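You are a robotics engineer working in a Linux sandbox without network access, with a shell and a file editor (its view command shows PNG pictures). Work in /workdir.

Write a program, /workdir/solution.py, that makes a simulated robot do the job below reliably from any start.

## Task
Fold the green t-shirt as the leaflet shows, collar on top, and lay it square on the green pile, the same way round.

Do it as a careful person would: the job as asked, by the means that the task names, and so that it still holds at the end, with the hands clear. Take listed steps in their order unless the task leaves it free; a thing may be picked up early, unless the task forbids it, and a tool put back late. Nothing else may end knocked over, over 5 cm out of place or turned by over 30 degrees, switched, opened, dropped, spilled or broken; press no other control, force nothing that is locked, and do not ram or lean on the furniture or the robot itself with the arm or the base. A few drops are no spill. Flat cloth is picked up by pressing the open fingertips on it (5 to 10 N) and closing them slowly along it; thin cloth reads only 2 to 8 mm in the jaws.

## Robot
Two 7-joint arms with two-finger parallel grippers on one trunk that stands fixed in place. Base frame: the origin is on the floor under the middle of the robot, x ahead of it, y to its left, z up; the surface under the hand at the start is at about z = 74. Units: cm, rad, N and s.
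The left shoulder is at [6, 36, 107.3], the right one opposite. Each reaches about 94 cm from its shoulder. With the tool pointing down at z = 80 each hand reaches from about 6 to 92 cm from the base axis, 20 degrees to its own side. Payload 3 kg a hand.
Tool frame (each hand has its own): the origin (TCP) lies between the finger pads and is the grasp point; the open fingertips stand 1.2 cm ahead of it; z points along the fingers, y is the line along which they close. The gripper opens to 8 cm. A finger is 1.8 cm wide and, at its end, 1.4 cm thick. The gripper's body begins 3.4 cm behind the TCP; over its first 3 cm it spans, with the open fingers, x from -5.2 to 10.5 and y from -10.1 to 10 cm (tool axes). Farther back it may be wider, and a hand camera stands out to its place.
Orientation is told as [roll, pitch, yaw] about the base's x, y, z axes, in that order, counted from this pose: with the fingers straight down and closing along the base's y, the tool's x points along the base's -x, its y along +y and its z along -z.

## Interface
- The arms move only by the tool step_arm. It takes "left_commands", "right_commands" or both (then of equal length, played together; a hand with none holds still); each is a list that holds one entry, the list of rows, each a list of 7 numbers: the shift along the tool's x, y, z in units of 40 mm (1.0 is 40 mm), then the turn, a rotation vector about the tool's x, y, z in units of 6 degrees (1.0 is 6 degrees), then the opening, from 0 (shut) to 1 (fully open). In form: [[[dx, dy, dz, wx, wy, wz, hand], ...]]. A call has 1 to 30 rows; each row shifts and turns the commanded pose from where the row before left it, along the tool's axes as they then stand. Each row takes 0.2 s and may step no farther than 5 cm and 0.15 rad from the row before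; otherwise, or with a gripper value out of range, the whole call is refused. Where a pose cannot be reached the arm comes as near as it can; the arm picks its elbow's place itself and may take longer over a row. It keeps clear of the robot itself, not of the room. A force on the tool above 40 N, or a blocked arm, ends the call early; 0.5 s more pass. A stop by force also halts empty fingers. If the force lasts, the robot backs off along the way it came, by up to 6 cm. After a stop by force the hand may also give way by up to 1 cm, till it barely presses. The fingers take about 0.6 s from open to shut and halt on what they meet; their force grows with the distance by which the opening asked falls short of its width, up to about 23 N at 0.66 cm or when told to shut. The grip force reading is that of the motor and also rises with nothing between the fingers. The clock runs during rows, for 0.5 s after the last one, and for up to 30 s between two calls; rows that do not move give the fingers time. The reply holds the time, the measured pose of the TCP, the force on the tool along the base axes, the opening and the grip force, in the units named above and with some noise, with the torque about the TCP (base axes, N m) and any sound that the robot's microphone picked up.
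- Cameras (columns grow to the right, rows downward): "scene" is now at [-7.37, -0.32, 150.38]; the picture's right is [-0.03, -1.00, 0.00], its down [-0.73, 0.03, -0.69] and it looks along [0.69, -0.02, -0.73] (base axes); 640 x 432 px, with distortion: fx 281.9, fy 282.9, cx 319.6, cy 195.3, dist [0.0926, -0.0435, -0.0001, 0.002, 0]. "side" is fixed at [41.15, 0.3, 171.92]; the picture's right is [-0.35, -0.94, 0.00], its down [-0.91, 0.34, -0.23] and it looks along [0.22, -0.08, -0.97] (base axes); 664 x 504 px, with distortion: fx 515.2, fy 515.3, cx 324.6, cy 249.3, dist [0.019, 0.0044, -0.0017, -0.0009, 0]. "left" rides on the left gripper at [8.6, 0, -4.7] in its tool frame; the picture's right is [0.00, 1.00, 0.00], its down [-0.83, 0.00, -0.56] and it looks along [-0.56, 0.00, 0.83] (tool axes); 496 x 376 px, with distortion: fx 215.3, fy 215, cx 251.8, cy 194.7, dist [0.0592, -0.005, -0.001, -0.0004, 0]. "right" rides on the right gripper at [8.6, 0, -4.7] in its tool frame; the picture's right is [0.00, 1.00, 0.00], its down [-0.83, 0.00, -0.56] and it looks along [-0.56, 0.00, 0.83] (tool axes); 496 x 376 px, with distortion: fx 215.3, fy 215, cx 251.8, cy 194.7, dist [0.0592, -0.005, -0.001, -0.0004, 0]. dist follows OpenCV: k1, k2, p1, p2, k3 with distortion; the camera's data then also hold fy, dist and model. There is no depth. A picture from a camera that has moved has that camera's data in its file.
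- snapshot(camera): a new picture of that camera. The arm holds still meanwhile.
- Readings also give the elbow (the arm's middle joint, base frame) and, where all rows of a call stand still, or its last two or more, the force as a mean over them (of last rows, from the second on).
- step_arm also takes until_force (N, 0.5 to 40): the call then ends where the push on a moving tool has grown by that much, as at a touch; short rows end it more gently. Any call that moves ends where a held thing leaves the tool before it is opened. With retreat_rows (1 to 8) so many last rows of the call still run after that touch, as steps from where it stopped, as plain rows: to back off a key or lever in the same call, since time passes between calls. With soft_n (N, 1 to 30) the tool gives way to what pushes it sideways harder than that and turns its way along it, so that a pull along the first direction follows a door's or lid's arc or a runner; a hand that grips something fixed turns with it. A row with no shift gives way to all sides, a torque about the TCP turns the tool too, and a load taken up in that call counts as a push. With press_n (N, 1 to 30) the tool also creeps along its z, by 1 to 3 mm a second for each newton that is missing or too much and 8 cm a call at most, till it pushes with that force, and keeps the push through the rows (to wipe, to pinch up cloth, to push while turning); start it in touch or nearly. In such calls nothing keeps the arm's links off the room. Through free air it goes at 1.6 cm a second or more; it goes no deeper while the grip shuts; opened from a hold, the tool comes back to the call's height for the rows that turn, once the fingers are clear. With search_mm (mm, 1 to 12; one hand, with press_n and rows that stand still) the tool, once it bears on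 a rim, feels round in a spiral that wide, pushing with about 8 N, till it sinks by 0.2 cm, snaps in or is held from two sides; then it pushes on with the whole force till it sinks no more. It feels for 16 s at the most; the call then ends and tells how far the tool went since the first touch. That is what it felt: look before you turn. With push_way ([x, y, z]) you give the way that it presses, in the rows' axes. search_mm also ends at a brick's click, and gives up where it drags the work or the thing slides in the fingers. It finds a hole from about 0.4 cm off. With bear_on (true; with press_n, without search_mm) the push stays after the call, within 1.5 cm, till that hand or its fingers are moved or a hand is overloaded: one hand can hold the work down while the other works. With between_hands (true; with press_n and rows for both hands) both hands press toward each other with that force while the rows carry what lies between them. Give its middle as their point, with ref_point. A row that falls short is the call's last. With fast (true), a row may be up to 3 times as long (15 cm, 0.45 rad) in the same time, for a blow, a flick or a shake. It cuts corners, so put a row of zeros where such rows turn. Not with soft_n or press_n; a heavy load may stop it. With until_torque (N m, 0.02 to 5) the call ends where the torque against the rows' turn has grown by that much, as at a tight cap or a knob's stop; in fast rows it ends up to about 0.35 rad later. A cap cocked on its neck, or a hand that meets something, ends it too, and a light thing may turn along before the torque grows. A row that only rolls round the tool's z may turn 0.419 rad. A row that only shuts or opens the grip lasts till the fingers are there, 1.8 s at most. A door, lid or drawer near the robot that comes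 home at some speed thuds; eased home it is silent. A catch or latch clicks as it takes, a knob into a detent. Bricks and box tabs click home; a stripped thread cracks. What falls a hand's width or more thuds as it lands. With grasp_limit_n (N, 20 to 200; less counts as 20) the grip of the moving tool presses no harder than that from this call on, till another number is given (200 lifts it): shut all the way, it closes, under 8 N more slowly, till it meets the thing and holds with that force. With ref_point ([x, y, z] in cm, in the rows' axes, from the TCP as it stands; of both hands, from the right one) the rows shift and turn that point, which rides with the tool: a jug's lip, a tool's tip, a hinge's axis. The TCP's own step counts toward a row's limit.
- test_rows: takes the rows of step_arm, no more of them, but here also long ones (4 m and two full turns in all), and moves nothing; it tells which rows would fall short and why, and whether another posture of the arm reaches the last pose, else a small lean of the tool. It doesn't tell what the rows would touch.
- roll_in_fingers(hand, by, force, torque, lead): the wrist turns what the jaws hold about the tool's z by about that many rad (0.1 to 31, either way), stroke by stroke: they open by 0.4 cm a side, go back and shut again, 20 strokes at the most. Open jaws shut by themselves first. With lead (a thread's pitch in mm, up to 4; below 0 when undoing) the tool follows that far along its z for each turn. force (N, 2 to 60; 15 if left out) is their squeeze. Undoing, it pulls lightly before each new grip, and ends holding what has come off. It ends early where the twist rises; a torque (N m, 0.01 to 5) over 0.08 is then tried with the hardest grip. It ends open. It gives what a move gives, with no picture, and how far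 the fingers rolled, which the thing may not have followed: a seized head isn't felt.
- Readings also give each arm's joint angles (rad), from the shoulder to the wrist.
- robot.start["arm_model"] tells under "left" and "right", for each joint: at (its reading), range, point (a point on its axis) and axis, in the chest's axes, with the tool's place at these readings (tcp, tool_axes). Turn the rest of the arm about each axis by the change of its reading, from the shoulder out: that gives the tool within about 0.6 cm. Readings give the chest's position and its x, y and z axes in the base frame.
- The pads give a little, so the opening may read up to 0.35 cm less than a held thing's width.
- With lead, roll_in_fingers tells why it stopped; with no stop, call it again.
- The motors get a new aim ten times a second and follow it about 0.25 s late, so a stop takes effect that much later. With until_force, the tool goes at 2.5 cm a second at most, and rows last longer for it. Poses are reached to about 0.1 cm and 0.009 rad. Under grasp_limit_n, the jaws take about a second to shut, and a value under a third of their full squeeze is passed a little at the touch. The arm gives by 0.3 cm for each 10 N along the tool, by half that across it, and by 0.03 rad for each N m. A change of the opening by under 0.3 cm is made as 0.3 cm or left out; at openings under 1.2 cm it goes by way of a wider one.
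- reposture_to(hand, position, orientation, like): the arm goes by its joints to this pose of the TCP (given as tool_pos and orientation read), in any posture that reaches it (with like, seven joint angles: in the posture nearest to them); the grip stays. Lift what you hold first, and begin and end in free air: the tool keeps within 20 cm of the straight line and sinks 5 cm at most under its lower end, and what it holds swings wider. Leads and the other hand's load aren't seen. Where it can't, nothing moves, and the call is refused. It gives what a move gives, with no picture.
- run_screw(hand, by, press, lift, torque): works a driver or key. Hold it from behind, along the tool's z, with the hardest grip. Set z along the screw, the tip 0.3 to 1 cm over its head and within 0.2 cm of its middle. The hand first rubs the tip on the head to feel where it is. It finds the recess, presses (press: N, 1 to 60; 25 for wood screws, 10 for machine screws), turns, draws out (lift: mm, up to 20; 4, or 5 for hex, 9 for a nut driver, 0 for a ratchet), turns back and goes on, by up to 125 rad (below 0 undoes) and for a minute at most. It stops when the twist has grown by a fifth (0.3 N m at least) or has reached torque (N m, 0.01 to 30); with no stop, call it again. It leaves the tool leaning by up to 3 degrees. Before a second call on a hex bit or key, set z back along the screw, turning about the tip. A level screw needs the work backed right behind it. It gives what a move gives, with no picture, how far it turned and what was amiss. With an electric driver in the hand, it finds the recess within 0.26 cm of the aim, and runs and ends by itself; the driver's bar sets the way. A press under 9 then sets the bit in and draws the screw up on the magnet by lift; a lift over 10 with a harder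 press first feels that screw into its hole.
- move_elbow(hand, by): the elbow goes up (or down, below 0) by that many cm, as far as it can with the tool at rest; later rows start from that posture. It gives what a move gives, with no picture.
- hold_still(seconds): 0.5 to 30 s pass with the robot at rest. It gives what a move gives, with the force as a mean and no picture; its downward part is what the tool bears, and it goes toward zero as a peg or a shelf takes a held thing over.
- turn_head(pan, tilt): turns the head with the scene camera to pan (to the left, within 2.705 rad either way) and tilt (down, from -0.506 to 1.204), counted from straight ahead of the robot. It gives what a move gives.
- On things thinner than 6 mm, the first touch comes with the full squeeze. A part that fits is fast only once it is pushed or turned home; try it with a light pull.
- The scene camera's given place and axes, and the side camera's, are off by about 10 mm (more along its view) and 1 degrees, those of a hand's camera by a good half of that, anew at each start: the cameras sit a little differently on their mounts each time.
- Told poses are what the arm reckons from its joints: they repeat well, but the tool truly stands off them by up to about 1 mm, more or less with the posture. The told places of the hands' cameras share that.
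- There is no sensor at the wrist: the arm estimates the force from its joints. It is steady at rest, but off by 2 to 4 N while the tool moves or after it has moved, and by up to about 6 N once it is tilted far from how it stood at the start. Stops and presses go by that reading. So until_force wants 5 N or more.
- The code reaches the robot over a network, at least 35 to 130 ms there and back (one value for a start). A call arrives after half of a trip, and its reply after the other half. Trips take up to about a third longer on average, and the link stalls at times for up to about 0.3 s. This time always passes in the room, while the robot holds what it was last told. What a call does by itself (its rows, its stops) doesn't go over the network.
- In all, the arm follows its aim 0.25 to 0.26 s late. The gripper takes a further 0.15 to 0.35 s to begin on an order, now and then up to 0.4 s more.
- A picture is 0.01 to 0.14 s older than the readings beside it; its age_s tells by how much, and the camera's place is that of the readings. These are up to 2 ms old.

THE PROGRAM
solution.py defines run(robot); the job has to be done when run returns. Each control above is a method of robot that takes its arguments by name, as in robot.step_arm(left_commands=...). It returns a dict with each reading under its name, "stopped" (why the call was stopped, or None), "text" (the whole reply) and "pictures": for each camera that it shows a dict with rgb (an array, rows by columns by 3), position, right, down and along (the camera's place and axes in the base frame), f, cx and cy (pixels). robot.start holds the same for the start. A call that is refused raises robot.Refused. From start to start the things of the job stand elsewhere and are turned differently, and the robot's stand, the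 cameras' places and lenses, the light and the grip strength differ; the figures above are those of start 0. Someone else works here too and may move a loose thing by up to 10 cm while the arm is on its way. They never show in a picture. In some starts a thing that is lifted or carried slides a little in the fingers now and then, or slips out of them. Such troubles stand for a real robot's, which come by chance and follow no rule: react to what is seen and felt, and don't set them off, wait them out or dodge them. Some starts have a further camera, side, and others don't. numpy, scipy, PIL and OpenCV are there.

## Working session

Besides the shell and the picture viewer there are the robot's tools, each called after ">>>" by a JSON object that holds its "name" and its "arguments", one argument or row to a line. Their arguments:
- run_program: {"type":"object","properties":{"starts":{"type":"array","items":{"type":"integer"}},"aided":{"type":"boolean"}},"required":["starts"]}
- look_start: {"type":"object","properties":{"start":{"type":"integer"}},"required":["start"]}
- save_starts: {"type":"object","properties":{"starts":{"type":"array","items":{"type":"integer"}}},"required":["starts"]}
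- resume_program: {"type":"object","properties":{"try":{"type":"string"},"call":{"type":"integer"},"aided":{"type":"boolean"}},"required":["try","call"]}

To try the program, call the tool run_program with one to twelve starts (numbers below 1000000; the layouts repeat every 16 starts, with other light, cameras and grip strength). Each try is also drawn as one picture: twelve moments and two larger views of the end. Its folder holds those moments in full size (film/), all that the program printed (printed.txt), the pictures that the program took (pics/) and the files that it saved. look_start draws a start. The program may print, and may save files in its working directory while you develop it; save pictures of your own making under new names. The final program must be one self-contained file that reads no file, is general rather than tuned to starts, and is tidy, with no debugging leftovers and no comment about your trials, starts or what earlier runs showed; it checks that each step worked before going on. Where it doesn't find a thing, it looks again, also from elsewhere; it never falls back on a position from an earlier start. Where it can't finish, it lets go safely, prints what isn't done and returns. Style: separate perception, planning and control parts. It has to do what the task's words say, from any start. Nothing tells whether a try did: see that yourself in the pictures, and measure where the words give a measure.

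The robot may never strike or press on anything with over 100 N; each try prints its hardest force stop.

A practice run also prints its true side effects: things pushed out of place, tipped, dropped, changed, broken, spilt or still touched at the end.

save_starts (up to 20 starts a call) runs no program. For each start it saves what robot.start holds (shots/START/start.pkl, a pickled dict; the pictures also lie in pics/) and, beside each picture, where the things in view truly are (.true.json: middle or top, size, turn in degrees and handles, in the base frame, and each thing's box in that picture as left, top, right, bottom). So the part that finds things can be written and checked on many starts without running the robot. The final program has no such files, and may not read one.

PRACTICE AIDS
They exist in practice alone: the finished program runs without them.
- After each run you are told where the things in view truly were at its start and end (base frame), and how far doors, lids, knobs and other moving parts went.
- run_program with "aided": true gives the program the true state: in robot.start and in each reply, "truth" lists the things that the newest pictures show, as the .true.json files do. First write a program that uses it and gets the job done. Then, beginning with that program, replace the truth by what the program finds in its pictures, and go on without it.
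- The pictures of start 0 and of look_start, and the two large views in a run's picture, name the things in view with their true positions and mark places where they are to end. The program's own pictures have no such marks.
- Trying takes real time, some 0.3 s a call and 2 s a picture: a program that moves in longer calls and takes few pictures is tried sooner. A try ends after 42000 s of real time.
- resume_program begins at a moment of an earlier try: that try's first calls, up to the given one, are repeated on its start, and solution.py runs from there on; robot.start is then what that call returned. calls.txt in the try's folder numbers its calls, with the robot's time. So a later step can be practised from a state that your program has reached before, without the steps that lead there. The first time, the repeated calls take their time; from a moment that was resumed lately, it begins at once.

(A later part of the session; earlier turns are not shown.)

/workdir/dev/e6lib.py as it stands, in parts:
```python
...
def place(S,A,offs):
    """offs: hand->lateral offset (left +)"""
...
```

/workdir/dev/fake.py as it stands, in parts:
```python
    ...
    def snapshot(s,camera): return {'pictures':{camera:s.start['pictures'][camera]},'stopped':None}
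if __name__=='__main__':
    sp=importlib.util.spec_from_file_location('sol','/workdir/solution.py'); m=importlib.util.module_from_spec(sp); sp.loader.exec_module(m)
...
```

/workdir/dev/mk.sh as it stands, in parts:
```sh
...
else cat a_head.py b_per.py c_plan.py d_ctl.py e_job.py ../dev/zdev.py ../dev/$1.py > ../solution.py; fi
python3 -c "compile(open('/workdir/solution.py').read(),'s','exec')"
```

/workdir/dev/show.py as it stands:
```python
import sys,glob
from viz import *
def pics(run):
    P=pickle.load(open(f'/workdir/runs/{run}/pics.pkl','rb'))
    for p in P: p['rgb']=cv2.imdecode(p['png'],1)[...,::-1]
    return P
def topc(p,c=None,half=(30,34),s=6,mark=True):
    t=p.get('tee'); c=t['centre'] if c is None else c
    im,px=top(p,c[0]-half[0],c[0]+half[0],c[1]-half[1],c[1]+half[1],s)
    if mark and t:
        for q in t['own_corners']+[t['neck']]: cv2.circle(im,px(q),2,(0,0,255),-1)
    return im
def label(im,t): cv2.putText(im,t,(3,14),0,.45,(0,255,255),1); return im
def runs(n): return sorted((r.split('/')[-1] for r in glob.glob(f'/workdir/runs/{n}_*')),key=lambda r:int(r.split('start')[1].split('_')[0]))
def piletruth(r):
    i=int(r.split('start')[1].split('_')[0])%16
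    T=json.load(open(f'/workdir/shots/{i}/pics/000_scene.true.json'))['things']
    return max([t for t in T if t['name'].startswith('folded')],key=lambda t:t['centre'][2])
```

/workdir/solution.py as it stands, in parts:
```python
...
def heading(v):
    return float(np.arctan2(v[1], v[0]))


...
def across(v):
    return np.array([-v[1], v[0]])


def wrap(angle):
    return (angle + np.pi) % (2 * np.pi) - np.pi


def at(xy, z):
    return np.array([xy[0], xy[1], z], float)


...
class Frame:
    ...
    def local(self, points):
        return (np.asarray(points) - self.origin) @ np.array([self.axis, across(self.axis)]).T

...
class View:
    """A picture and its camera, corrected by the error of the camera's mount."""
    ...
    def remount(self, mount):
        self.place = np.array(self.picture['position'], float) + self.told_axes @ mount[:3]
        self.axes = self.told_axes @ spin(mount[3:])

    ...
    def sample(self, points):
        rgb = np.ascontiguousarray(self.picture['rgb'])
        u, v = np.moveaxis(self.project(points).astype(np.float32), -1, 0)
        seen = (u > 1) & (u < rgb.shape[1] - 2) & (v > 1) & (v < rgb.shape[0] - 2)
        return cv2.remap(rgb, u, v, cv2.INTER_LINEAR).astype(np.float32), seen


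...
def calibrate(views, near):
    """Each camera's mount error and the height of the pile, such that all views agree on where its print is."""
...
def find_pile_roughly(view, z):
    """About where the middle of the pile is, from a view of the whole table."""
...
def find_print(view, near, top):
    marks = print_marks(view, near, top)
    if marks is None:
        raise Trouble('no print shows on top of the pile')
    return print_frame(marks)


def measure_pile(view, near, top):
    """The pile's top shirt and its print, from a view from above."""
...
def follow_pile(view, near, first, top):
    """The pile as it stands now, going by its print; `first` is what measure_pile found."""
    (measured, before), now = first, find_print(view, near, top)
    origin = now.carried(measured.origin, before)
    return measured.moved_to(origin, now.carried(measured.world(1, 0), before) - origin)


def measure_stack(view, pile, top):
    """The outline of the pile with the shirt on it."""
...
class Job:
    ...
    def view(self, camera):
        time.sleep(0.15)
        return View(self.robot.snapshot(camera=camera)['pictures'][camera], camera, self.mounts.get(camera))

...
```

View /workdir/dev/leaf_a.png

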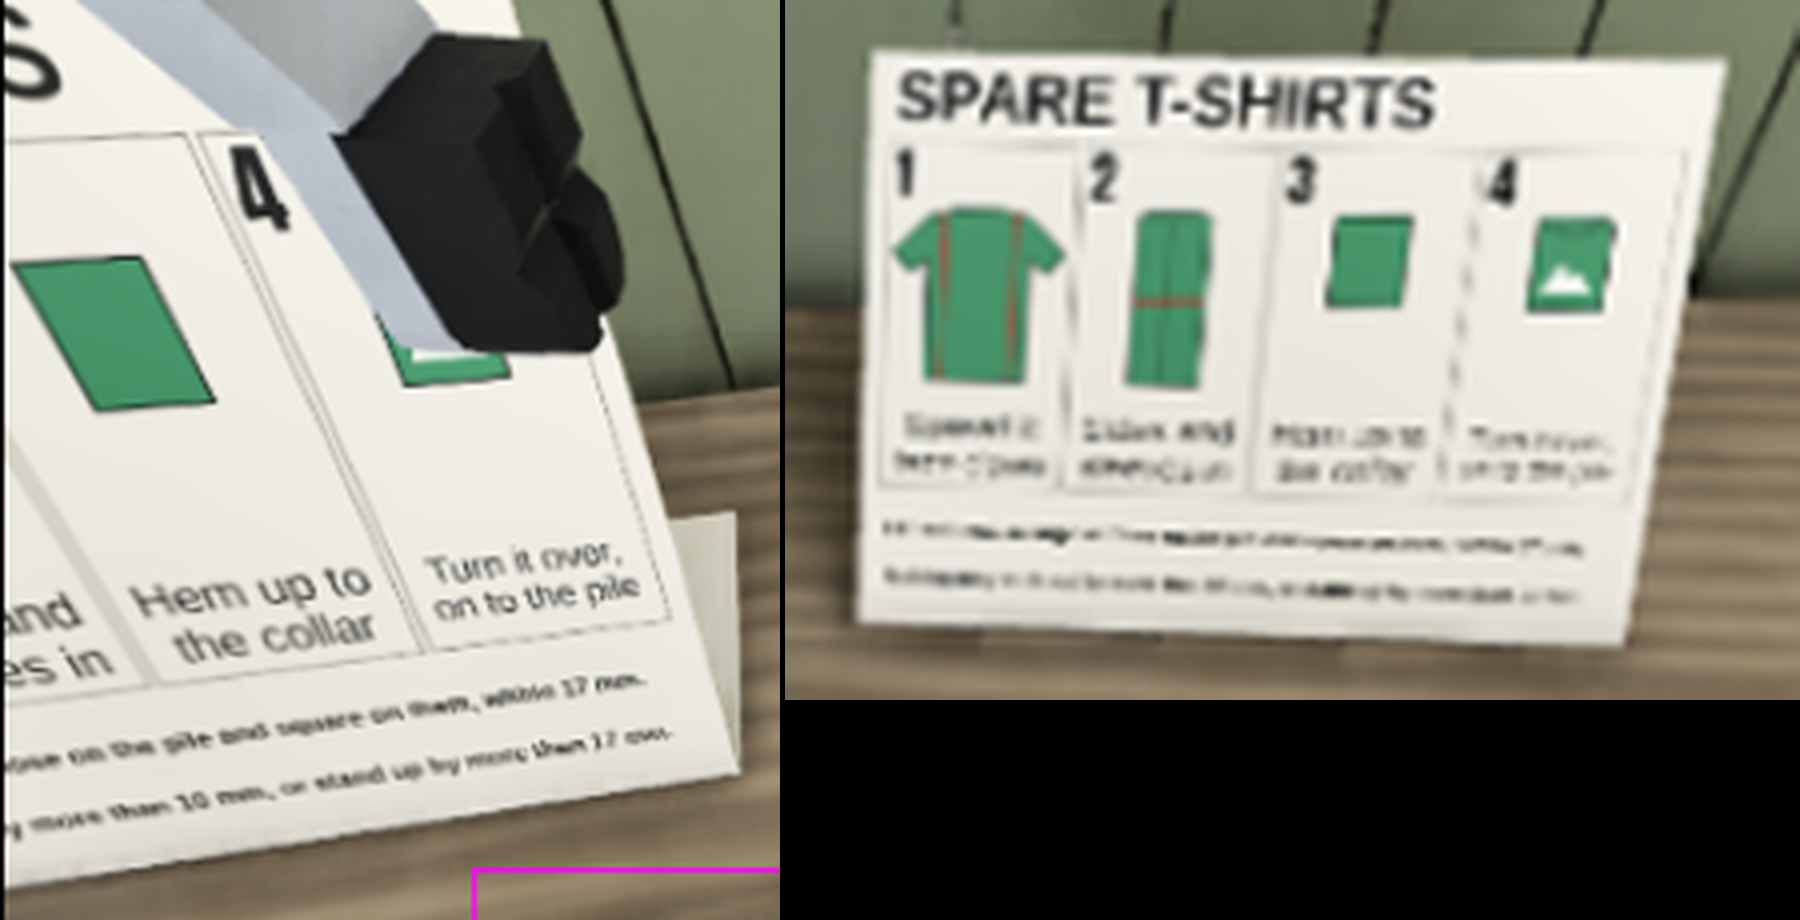

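```bash
cd /workdir; cat dev/pk2.py | head -80; head -30 runs/026_start100/calls.txt | cut -c1-200
```

```text
"""spread, half, strip, packet"""
import sys
from show import *
exec(''.join(open(f'../src/{f}.py').read() for f in('a_head','b_per','c_plan')))
ims=[]
for r in runs(sys.argv[1]):
    if len(sys.argv)>2 and r.split('start')[1] not in sys.argv[2].split(','): continue
    A=pics(r); fs=[p for p in A if p['tag'].endswith('fold_side/see_spread')][-1:]+[p for p in A if p['tag'].endswith('see_packet')][-1:]
    if len(fs)<2: continue
    C=np.array(fs[0]['tee']['own_corners']); c=C[:2,:2].mean(0)-[22,0]; row=[]
    for p,(a,b) in zip(fs,((-25,25),(-15,17))):
        t=p['tee']; cell=.16; H=12.5
        ch=Chart(View(p,p['cam'],p['mount']),c+(a,-H),c+(b,H),75.3,cell); im=ch.rgb[::-1,::-1,::-1]; im=np.ascontiguousarray(np.clip(im*150/np.median(ch.rgb[ch.green][:,1] if ch.green.any() else 150),0,255).astype(np.uint8))
        for j,q in enumerate(t['own_corners']+[t['neck']]): cv2.circle(im,(int((c[1]+H-q[1])/cell),int((c[0]+b-q[0])/cell)),3,(255,0,255) if j>1 else (0,0,255),-1)
        row.append(label(im[:,:156],f"s{r.split('start')[1]} top {t['top_z']-74:.1f}"))
    ims.append(np.vstack(row)[:510])
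    print(r[4:],'drag',(np.array(fs[1]['tee']['neck'])-fs[0]['tee']['neck']).round(1),'neck z',fs[0]['tee']['neck'][2])
cv2.imwrite('/tmp/a.png',grid(ims,12))
1 1.8 s step_arm
2 2.0 s snapshot
3 4.3 s step_arm
4 4.6 s snapshot
5 6.3 s step_arm
6 6.5 s snapshot
7 9.5 s step_arm
8 9.7 s snapshot
9 11.6 s step_arm
10 11.8 s snapshot
11 15.0 s step_arm
12 15.2 s snapshot
13 17.4 s step_arm
14 17.6 s snapshot
15 19.6 s step_arm
16 19.8 s snapshot
17 21.5 s step_arm
18 21.7 s snapshot
19 25.8 s step_arm
20 26.2 s snapshot
21 28.0 s step_arm
22 28.2 s snapshot
23 30.1 s step_arm
24 30.4 s snapshot
25 30.4 s test_rows
26 33.0 s step_arm
27 35.8 s step_arm
28 38.1 s step_arm
29 40.6 s step_arm
30 40.8 s snapshot
```

```bash
cd /workdir
cat > dev/endm.py <<'E'
"""Rectified end pictures of clean runs with the pile's outline. usage: endm.py RUN [starts]"""
import sys, glob, json, os, importlib.util
import numpy as np, cv2
spec=importlib.util.spec_from_file_location('S','/workdir/solution.py'); S=importlib.util.module_from_spec(spec); spec.loader.exec_module(S)
def load(r):
    out=[]
    for f in sorted(glob.glob(r+'/pics/*.png'),key=lambda f:int(os.path.basename(f).split('_')[0])):
        n,cam=os.path.basename(f)[:-4].split('_')
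        if int(n)==0: continue
        p=json.load(open(f[:-4]+'.json')); p['rgb']=cv2.imread(f)[...,::-1].copy(); out.append((int(n),cam,p))
    return out
def setup(P):
    ov=S.View(P[0][2],'scene'); rough=S.find_pile_roughly(ov,S.PILE_TOP)
    views=[ov]+[S.View(p,c) for n,c,p in P[1:9]]
    mounts,top=S.calibrate(views,S.at(rough,S.PILE_TOP))
    first=S.measure_pile(S.View(P[9][2],'right',mounts['right']),rough,top)
    return mounts,top,first
def rect(view,pile,z,H=17,cell=.08):
    u,v=np.meshgrid(np.arange(H,-H,-cell),np.arange(H-2,-H+2,-cell),indexing='ij')
    pts=pile.origin+u[...,None]*pile.axis+v[...,None]*S.across(pile.axis)
    rgb,seen=view.sample(np.insert(pts,2,z,axis=-1))
    g=np.median(rgb[150:270,130:240,1][rgb[150:270,130:240,0]<rgb[150:270,130:240,1]*.8]) if (rgb[150:270,130:240,0]<rgb[150:270,130:240,1]*.8).any() else 120
    im=np.ascontiguousarray(np.clip(rgb*135/g,0,255).astype(np.uint8)[...,::-1])
    px=lambda a,b:(int((H-2-b)/cell),int((H-a)/cell))
    for m,c in((0,(0,0,255)),(1.7,(0,255,255)),(2.5,(255,0,255))):
        cv2.rectangle(im,px(pile.length/2+m,pile.width/2+m),px(-pile.length/2-m,-pile.width/2-m),c,1)
    return im
if __name__=='__main__':
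  ims=[]
  for r in sorted(glob.glob(f'/workdir/runs/{sys.argv[1]}_start*'),key=lambda r:int(r.split('start')[1])):
    s=r.split('start')[1]
    if len(sys.argv)>2 and s not in sys.argv[2].split(','): continue
    P=load(r); mounts,top,first=setup(P)
    k=max(i for i,(n,c,p) in enumerate(P) if c=='left')
    R=[(n,S.View(p,c,mounts[c])) for n,c,p in P[k+1:] if c=='right']
    pile=first[0]; before=None; after=None
    for j,(n,v) in enumerate(R):
        if j and v.picture['position'][2]>R[0][1].picture['position'][2]+2 and after is None:
            after=(n,v); break
        near=S.at(v.place[:2],0)[:2]+ (v.axes[:2,2]*(v.place[2]-top)/-v.axes[2,2])
        try: pile=S.follow_pile(v,near,first,top); before=(n,v)
        except Exception as e: print(s,n,e)
    if after is None: print(s,'no check picture',[(n,round(v.place[2],1)) for n,v in R]); continue
    rim=pile.local(S.measure_stack(after[1],pile,top))
    oh=np.array([rim.max(0),-rim.min(0)])-[pile.length/2,pile.width/2]
    pr=S.find_print(after[1],pile.origin,top+2); ask=S.wrap(S.heading(pr.axis)-S.heading(pile.axis)-S.heading(first[1].axis)+S.heading(first[0].axis))
    off=pile.local(pr.origin)-first[0].local(first[1].origin)
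    print(s,'pics',before[0],after[0],'top %.1f'%top,'pile %.1fx%.1f'%(pile.length,pile.width),'overhang far/left/near/right',oh.ravel().round(1),'askew %.0f deg'%np.degrees(ask),'print off',off.round(1))
    im=rect(after[1],pile,top+1.3); cv2.putText(im,s,(4,20),0,.7,(255,255,255),2); ims.append(im)
  while len(ims)%4: ims.append(np.zeros_like(ims[0]))
  cv2.imwrite('/tmp/a.png',np.vstack([np.hstack(ims[i:i+4]) for i in range(0,len(ims),4)]))
E
cd dev && python3 endm.py 026 100,101,102,103,104,105,106,107,108,110,111
```

```text
100 pics 154 168 top 77.4 pile 21.8x18.2 overhang far/left/near/right [-0.3  1.   1.1  1.3] askew 1 deg print off [ 1.5 -0.2]
101 no check picture [(170, np.float64(116.4)), (176, np.float64(112.4)), (183, np.float64(112.4))]
102 pics 128 142 top 77.9 pile 21.8x17.7 overhang far/left/near/right [0.9 0.4 0.3 1.3] askew -2 deg print off [ 2.2 -0.4]
103 pics 134 148 top 77.5 pile 21.9x17.9 overhang far/left/near/right [0.4 0.9 0.6 0.3] askew -2 deg print off [2.2 0.4]
104 pics 149 163 top 78.0 pile 22.0x18.0 overhang far/left/near/right [1.4 0.5 0.4 0.6] askew -5 deg print off [3.4 0.4]
105 pics 133 147 top 77.8 pile 21.9x17.9 overhang far/left/near/right [0.6 0.5 0.3 0.4] askew -0 deg print off [3.2 0.3]
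106 pics 240 253 top 77.9 pile 21.6x17.7 overhang far/left/near/right [0.4 0.8 0.3 0.4] askew 2 deg print off [2.6 0.6]
107 pics 242 255 top 77.4 pile 22.0x18.3 overhang far/left/near/right [-0.6  1.2  1.   0.2] askew -4 deg print off [ 0.4 -0.2]
108 pics 120 134 top 77.8 pile 22.0x17.8 overhang far/left/near/right [ 1.3  1.8  0.5 -0.2] askew 5 deg print off [2.7 0.9]
110 pics 363 376 top 77.6 pile 22.0x17.8 overhang far/left/near/right [0.4 0.5 0.9 2. ] askew -1 deg print off [ 1.8 -0.7]
111 pics 298 311 top 77.6 pile 21.9x17.9 overhang far/left/near/right [ 0.9 -0.1  1.   1.9] askew -3 deg print off [ 1.9 -0.6]
```

```bash
cd /workdir/dev; python3 - <<'E'
import re
s=open('endm.py').read()
s=s.replace("k=max(i for i,(n,c,p) in enumerate(P) if c=='left')\n    R=[(n,S.View(p,c,mounts[c])) for n,c,p in P[k+1:] if c=='right']",
"""k=max(i for i,(n,c,p) in enumerate(P) if c=='left')
    R=[(n,S.View(p,c,mounts[c])) for n,c,p in P[k+1:] if c=='right']
    if R[0][1].picture['position'][2]>114.5:
        R=[[(n,S.View(p,c,mounts[c])) for n,c,p in P[:k] if c=='right'][-1]]+R""")
open('endm.py','w').write(s)
E
python3 endm.py 026 100,101,102,103,104,105,106,107,108,110,111
```

```text
100 pics 154 168 top 77.4 pile 21.8x18.2 overhang far/left/near/right [-0.3  1.   1.1  1.3] askew 1 deg print off [ 1.5 -0.2]
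101 pics 148 170 top 77.6 pile 21.8x17.9 overhang far/left/near/right [0.7 0.4 2.  0.8] askew -2 deg print off [ 1.8 -0.3]
102 pics 128 142 top 77.9 pile 21.8x17.7 overhang far/left/near/right [0.9 0.4 0.3 1.3] askew -2 deg print off [ 2.2 -0.4]
103 pics 134 148 top 77.5 pile 21.9x17.9 overhang far/left/near/right [0.4 0.9 0.6 0.3] askew -2 deg print off [2.2 0.4]
104 pics 149 163 top 78.0 pile 22.0x18.0 overhang far/left/near/right [1.4 0.5 0.4 0.6] askew -5 deg print off [3.4 0.4]
105 pics 133 147 top 77.8 pile 21.9x17.9 overhang far/left/near/right [0.6 0.5 0.3 0.4] askew -0 deg print off [3.2 0.3]
106 pics 240 253 top 77.9 pile 21.6x17.7 overhang far/left/near/right [0.4 0.8 0.3 0.4] askew 2 deg print off [2.6 0.6]
107 pics 242 255 top 77.4 pile 22.0x18.3 overhang far/left/near/right [-0.6  1.2  1.   0.2] askew -4 deg print off [ 0.4 -0.2]
108 pics 120 134 top 77.8 pile 22.0x17.8 overhang far/left/near/right [ 1.3  1.8  0.5 -0.2] askew 5 deg print off [2.7 0.9]
110 pics 363 376 top 77.6 pile 22.0x17.8 overhang far/left/near/right [0.4 0.5 0.9 2. ] askew -1 deg print off [ 1.8 -0.7]
111 pics 298 311 top 77.6 pile 21.9x17.9 overhang far/left/near/right [ 0.9 -0.1  1.   1.9] askew -3 deg print off [ 1.9 -0.6]
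```

View /tmp/a.png

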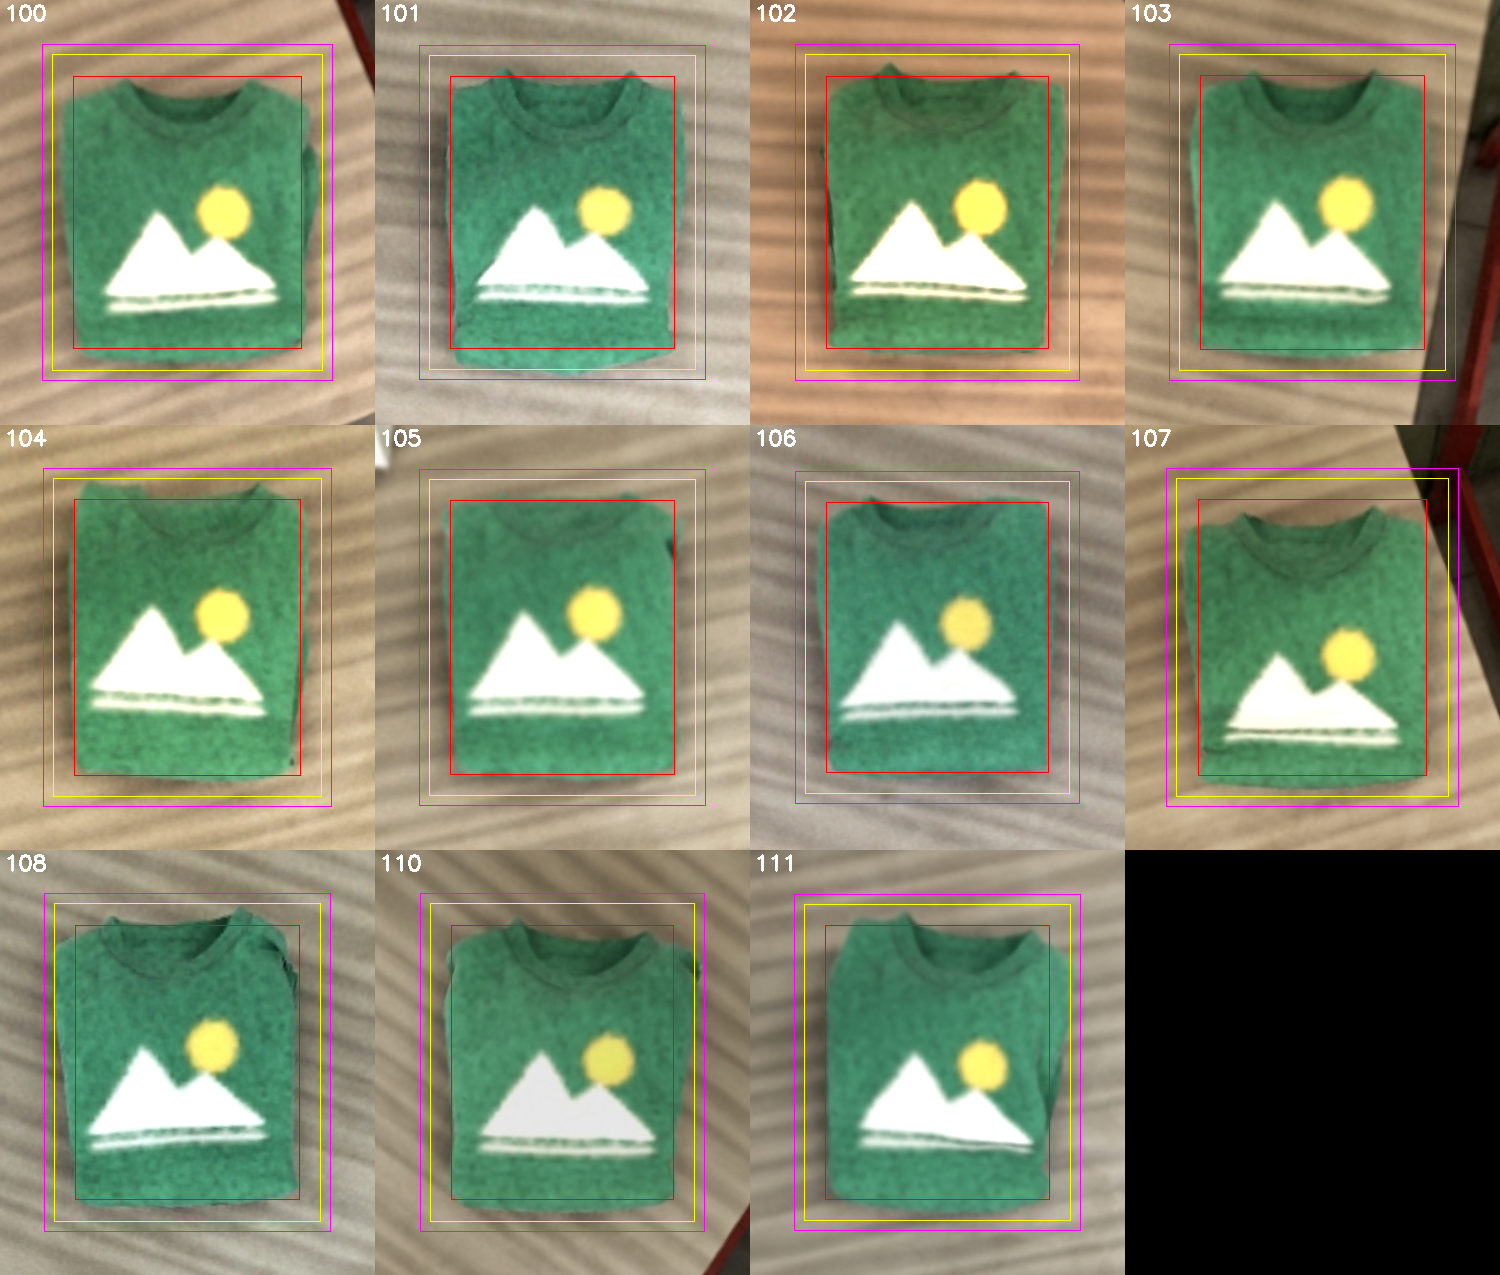

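```bash
cd /workdir; python3 - <<'E'
from PIL import Image, ImageDraw
S=[100,101,102,103,104,105,106,107,108,110,111]
for name,part in (('a',S[:6]),('b',S[6:])):
    o=Image.new('RGB',(1280*3//2,1200))
    for i,s in enumerate(part):
        im=Image.open(f'runs/026_start{s}/film.png').crop((0,600,1280,1000)).resize((960,300*4//3),Image.LANCZOS) if 0 else Image.open(f'runs/026_start{s}/film.png')
        a=im.crop((200,600,620,1000)); b=im.crop((695,600,1225,1000))
        x,y=(i%2)*960,(i//2)*400
        o.paste(a,(x,y)); o.paste(b,(x+422,y)); ImageDraw.Draw(o).text((x+3,y+3),str(s),fill='white')
    o.save(f'/tmp/{name}.png')
E
```

```text
(no output)
```

View /tmp/a.png

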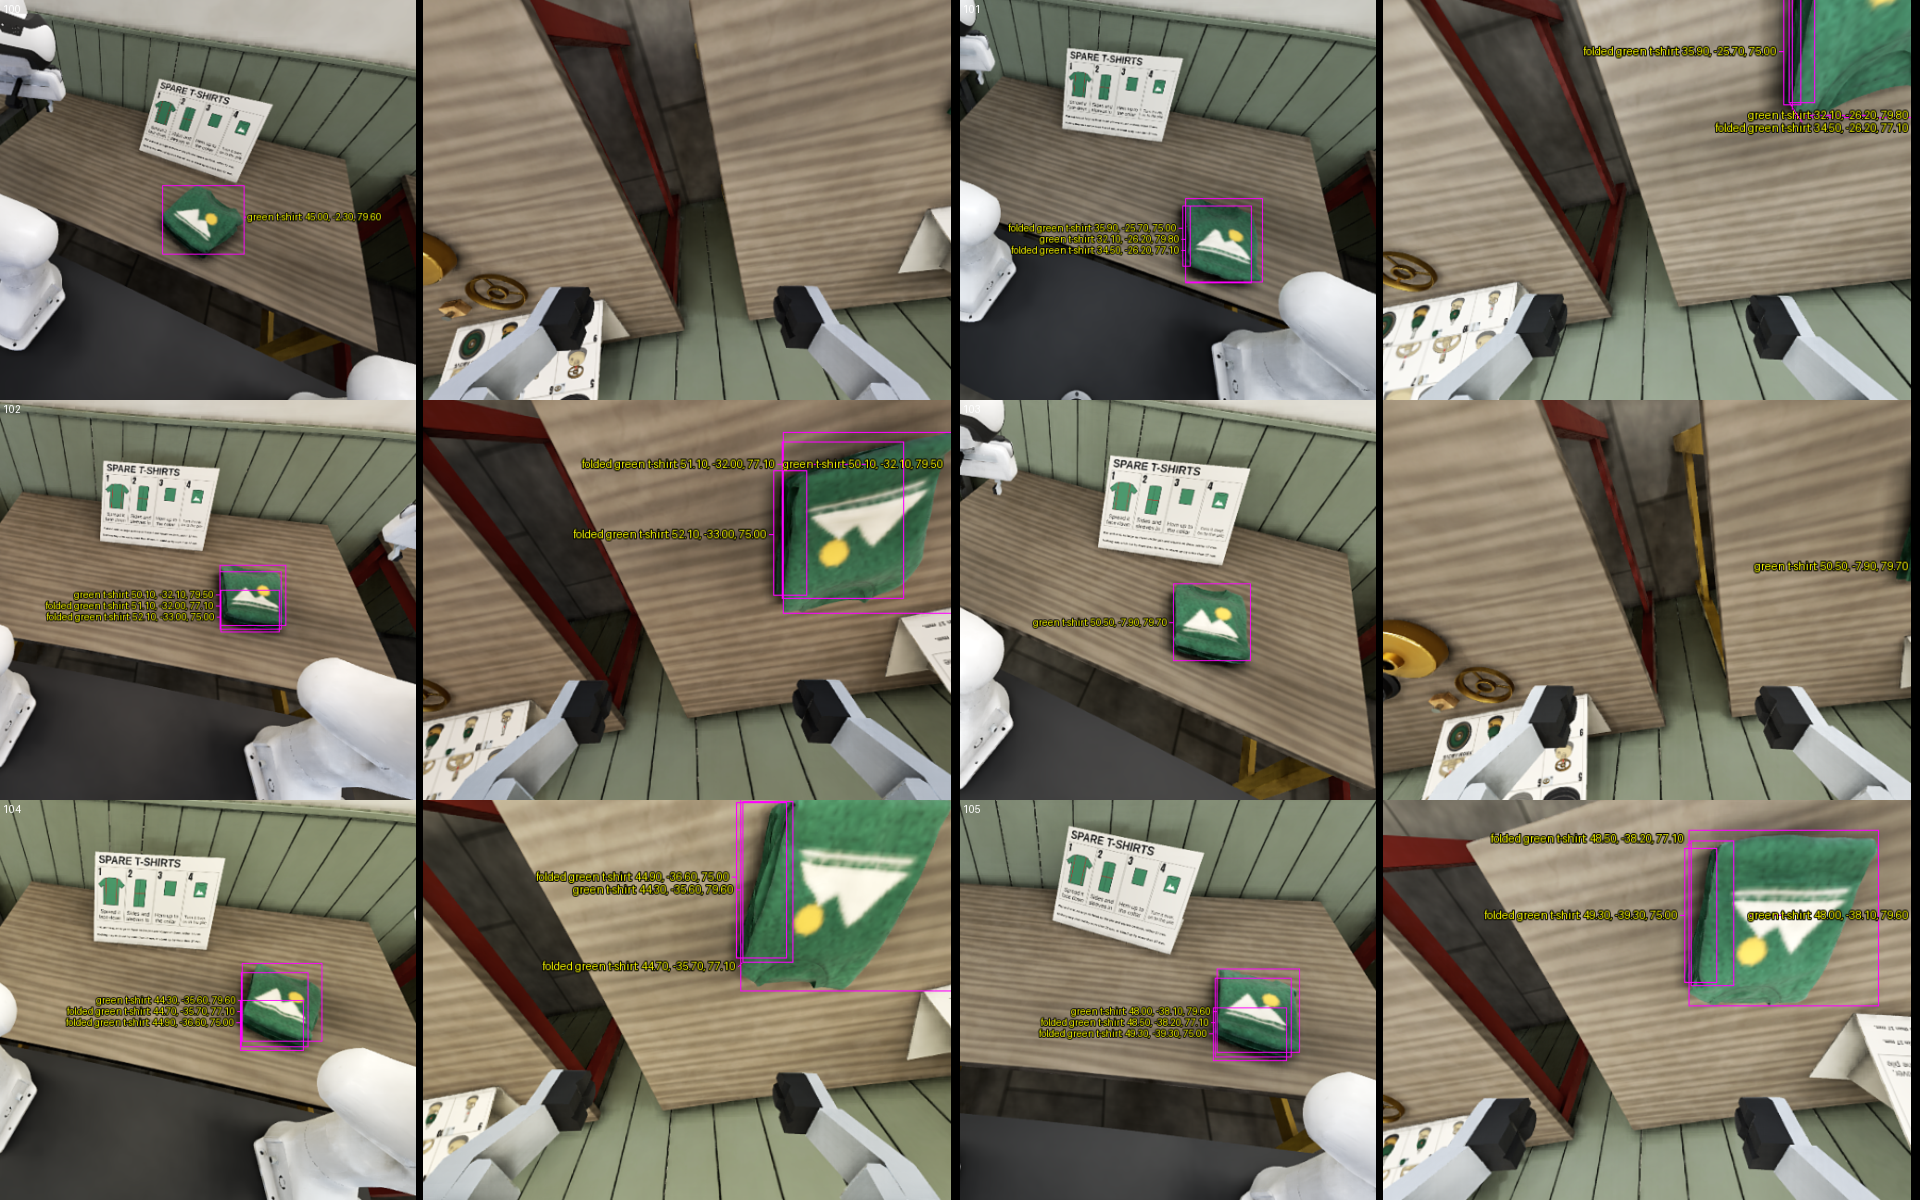

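View /tmp/b.png

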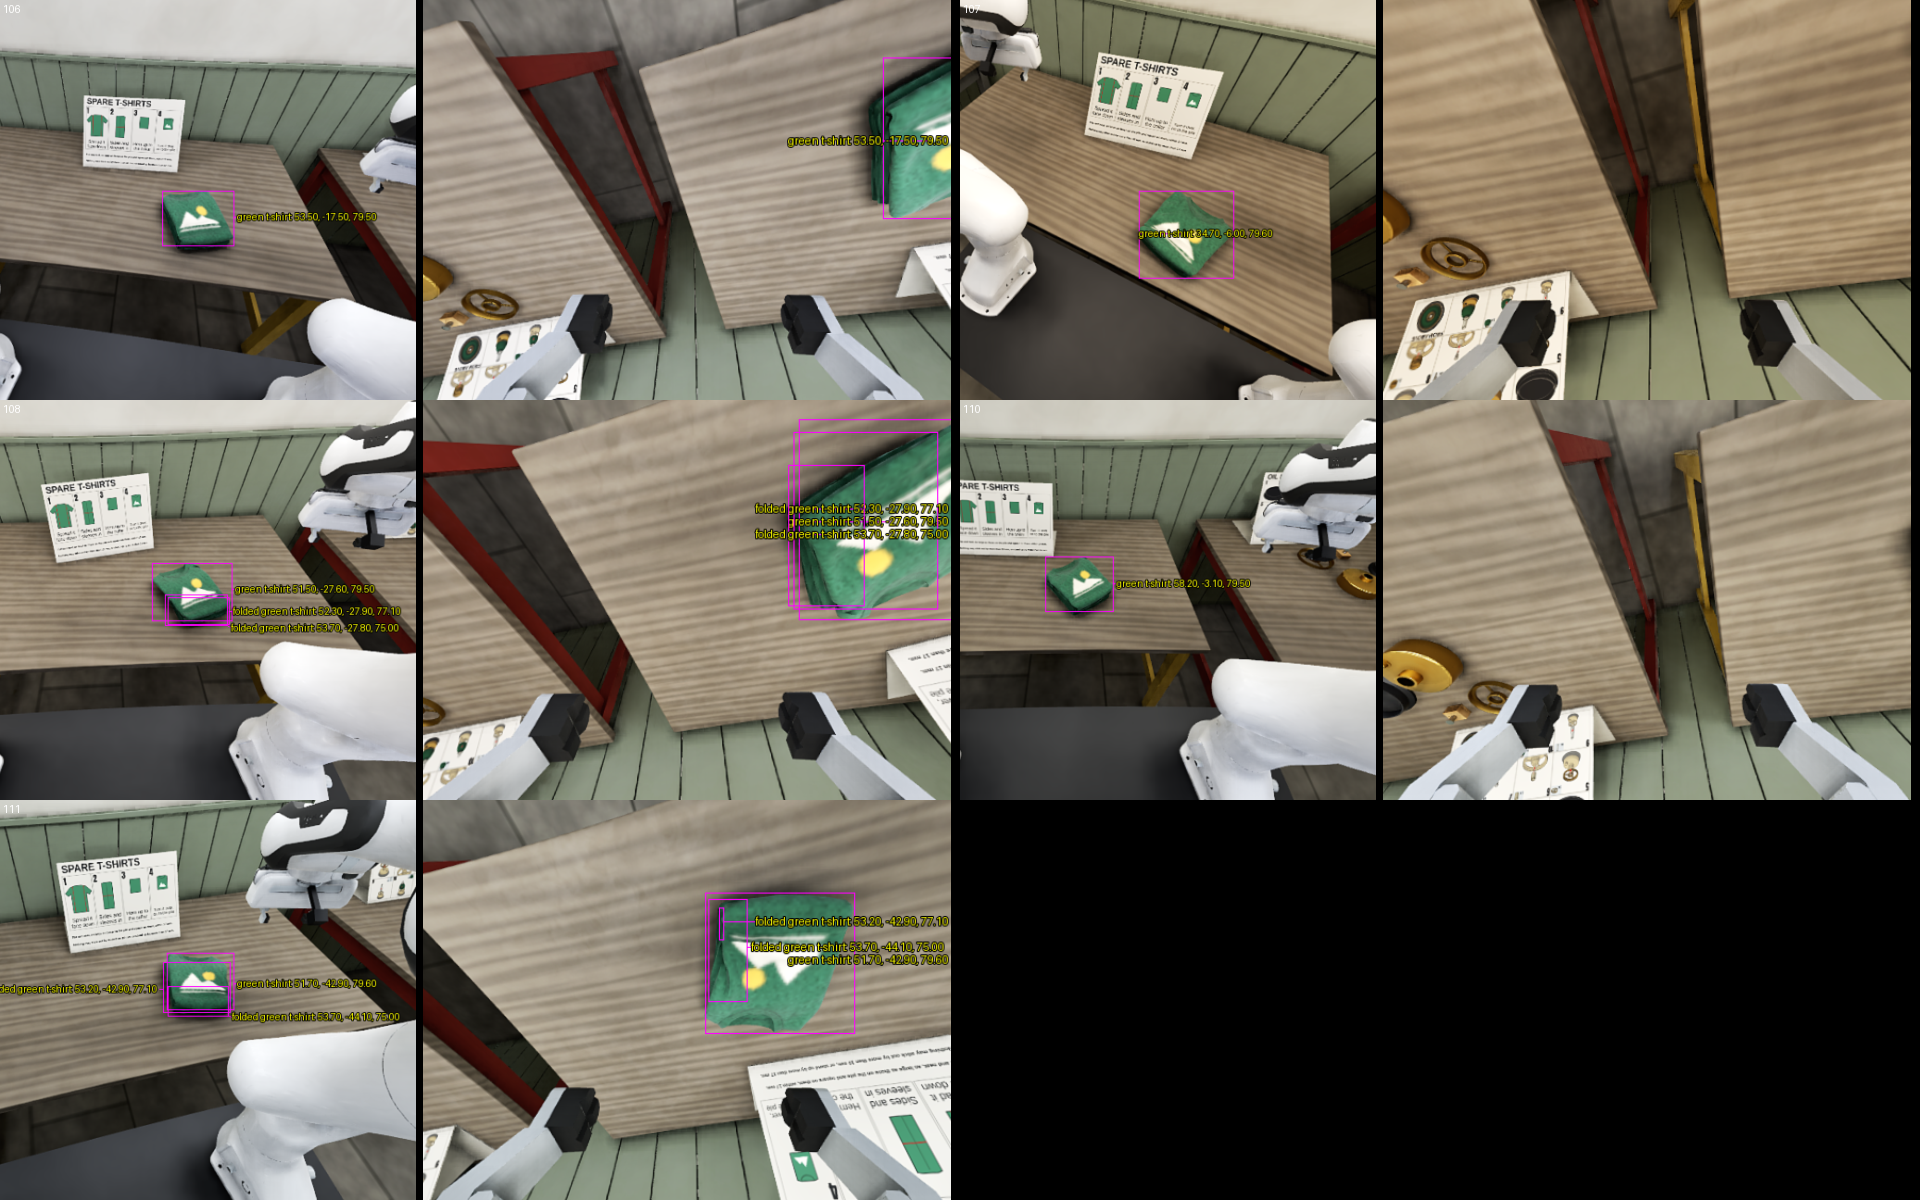

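```bash
cd /workdir/dev; cat > seq.py <<'E'
"""All pictures of a clean run as a contact sheet. usage: seq.py RUNDIR from to [cams]"""
import sys
from endm import *
r='/workdir/runs/'+sys.argv[1]; a,b=int(sys.argv[2]),int(sys.argv[3]); cams=sys.argv[4].split(',') if len(sys.argv)>4 else ['left','right','scene']
T={int(l.split()[0]):l.split()[1] for l in open(r+'/calls.txt')}
ims=[]
for n,c,p in load(r):
    if a<=n<=b and c in cams:
        im=p['rgb'][...,::-1]
        if c!='scene': im=im[::-1,::-1]
        im=np.ascontiguousarray(cv2.resize(im,(372,282),interpolation=cv2.INTER_AREA)); cv2.putText(im,f'{n} {c} {T[n]}s',(3,15),0,.55,(0,255,255),2); ims.append(im)
W=5
while len(ims)%W: ims.append(np.zeros_like(ims[0]))
cv2.imwrite('/tmp/a.png',np.vstack([np.hstack(ims[i:i+W]) for i in range(0,len(ims),W)]))
E
python3 seq.py 026_start109 25 260
```

```text
(no output)
```

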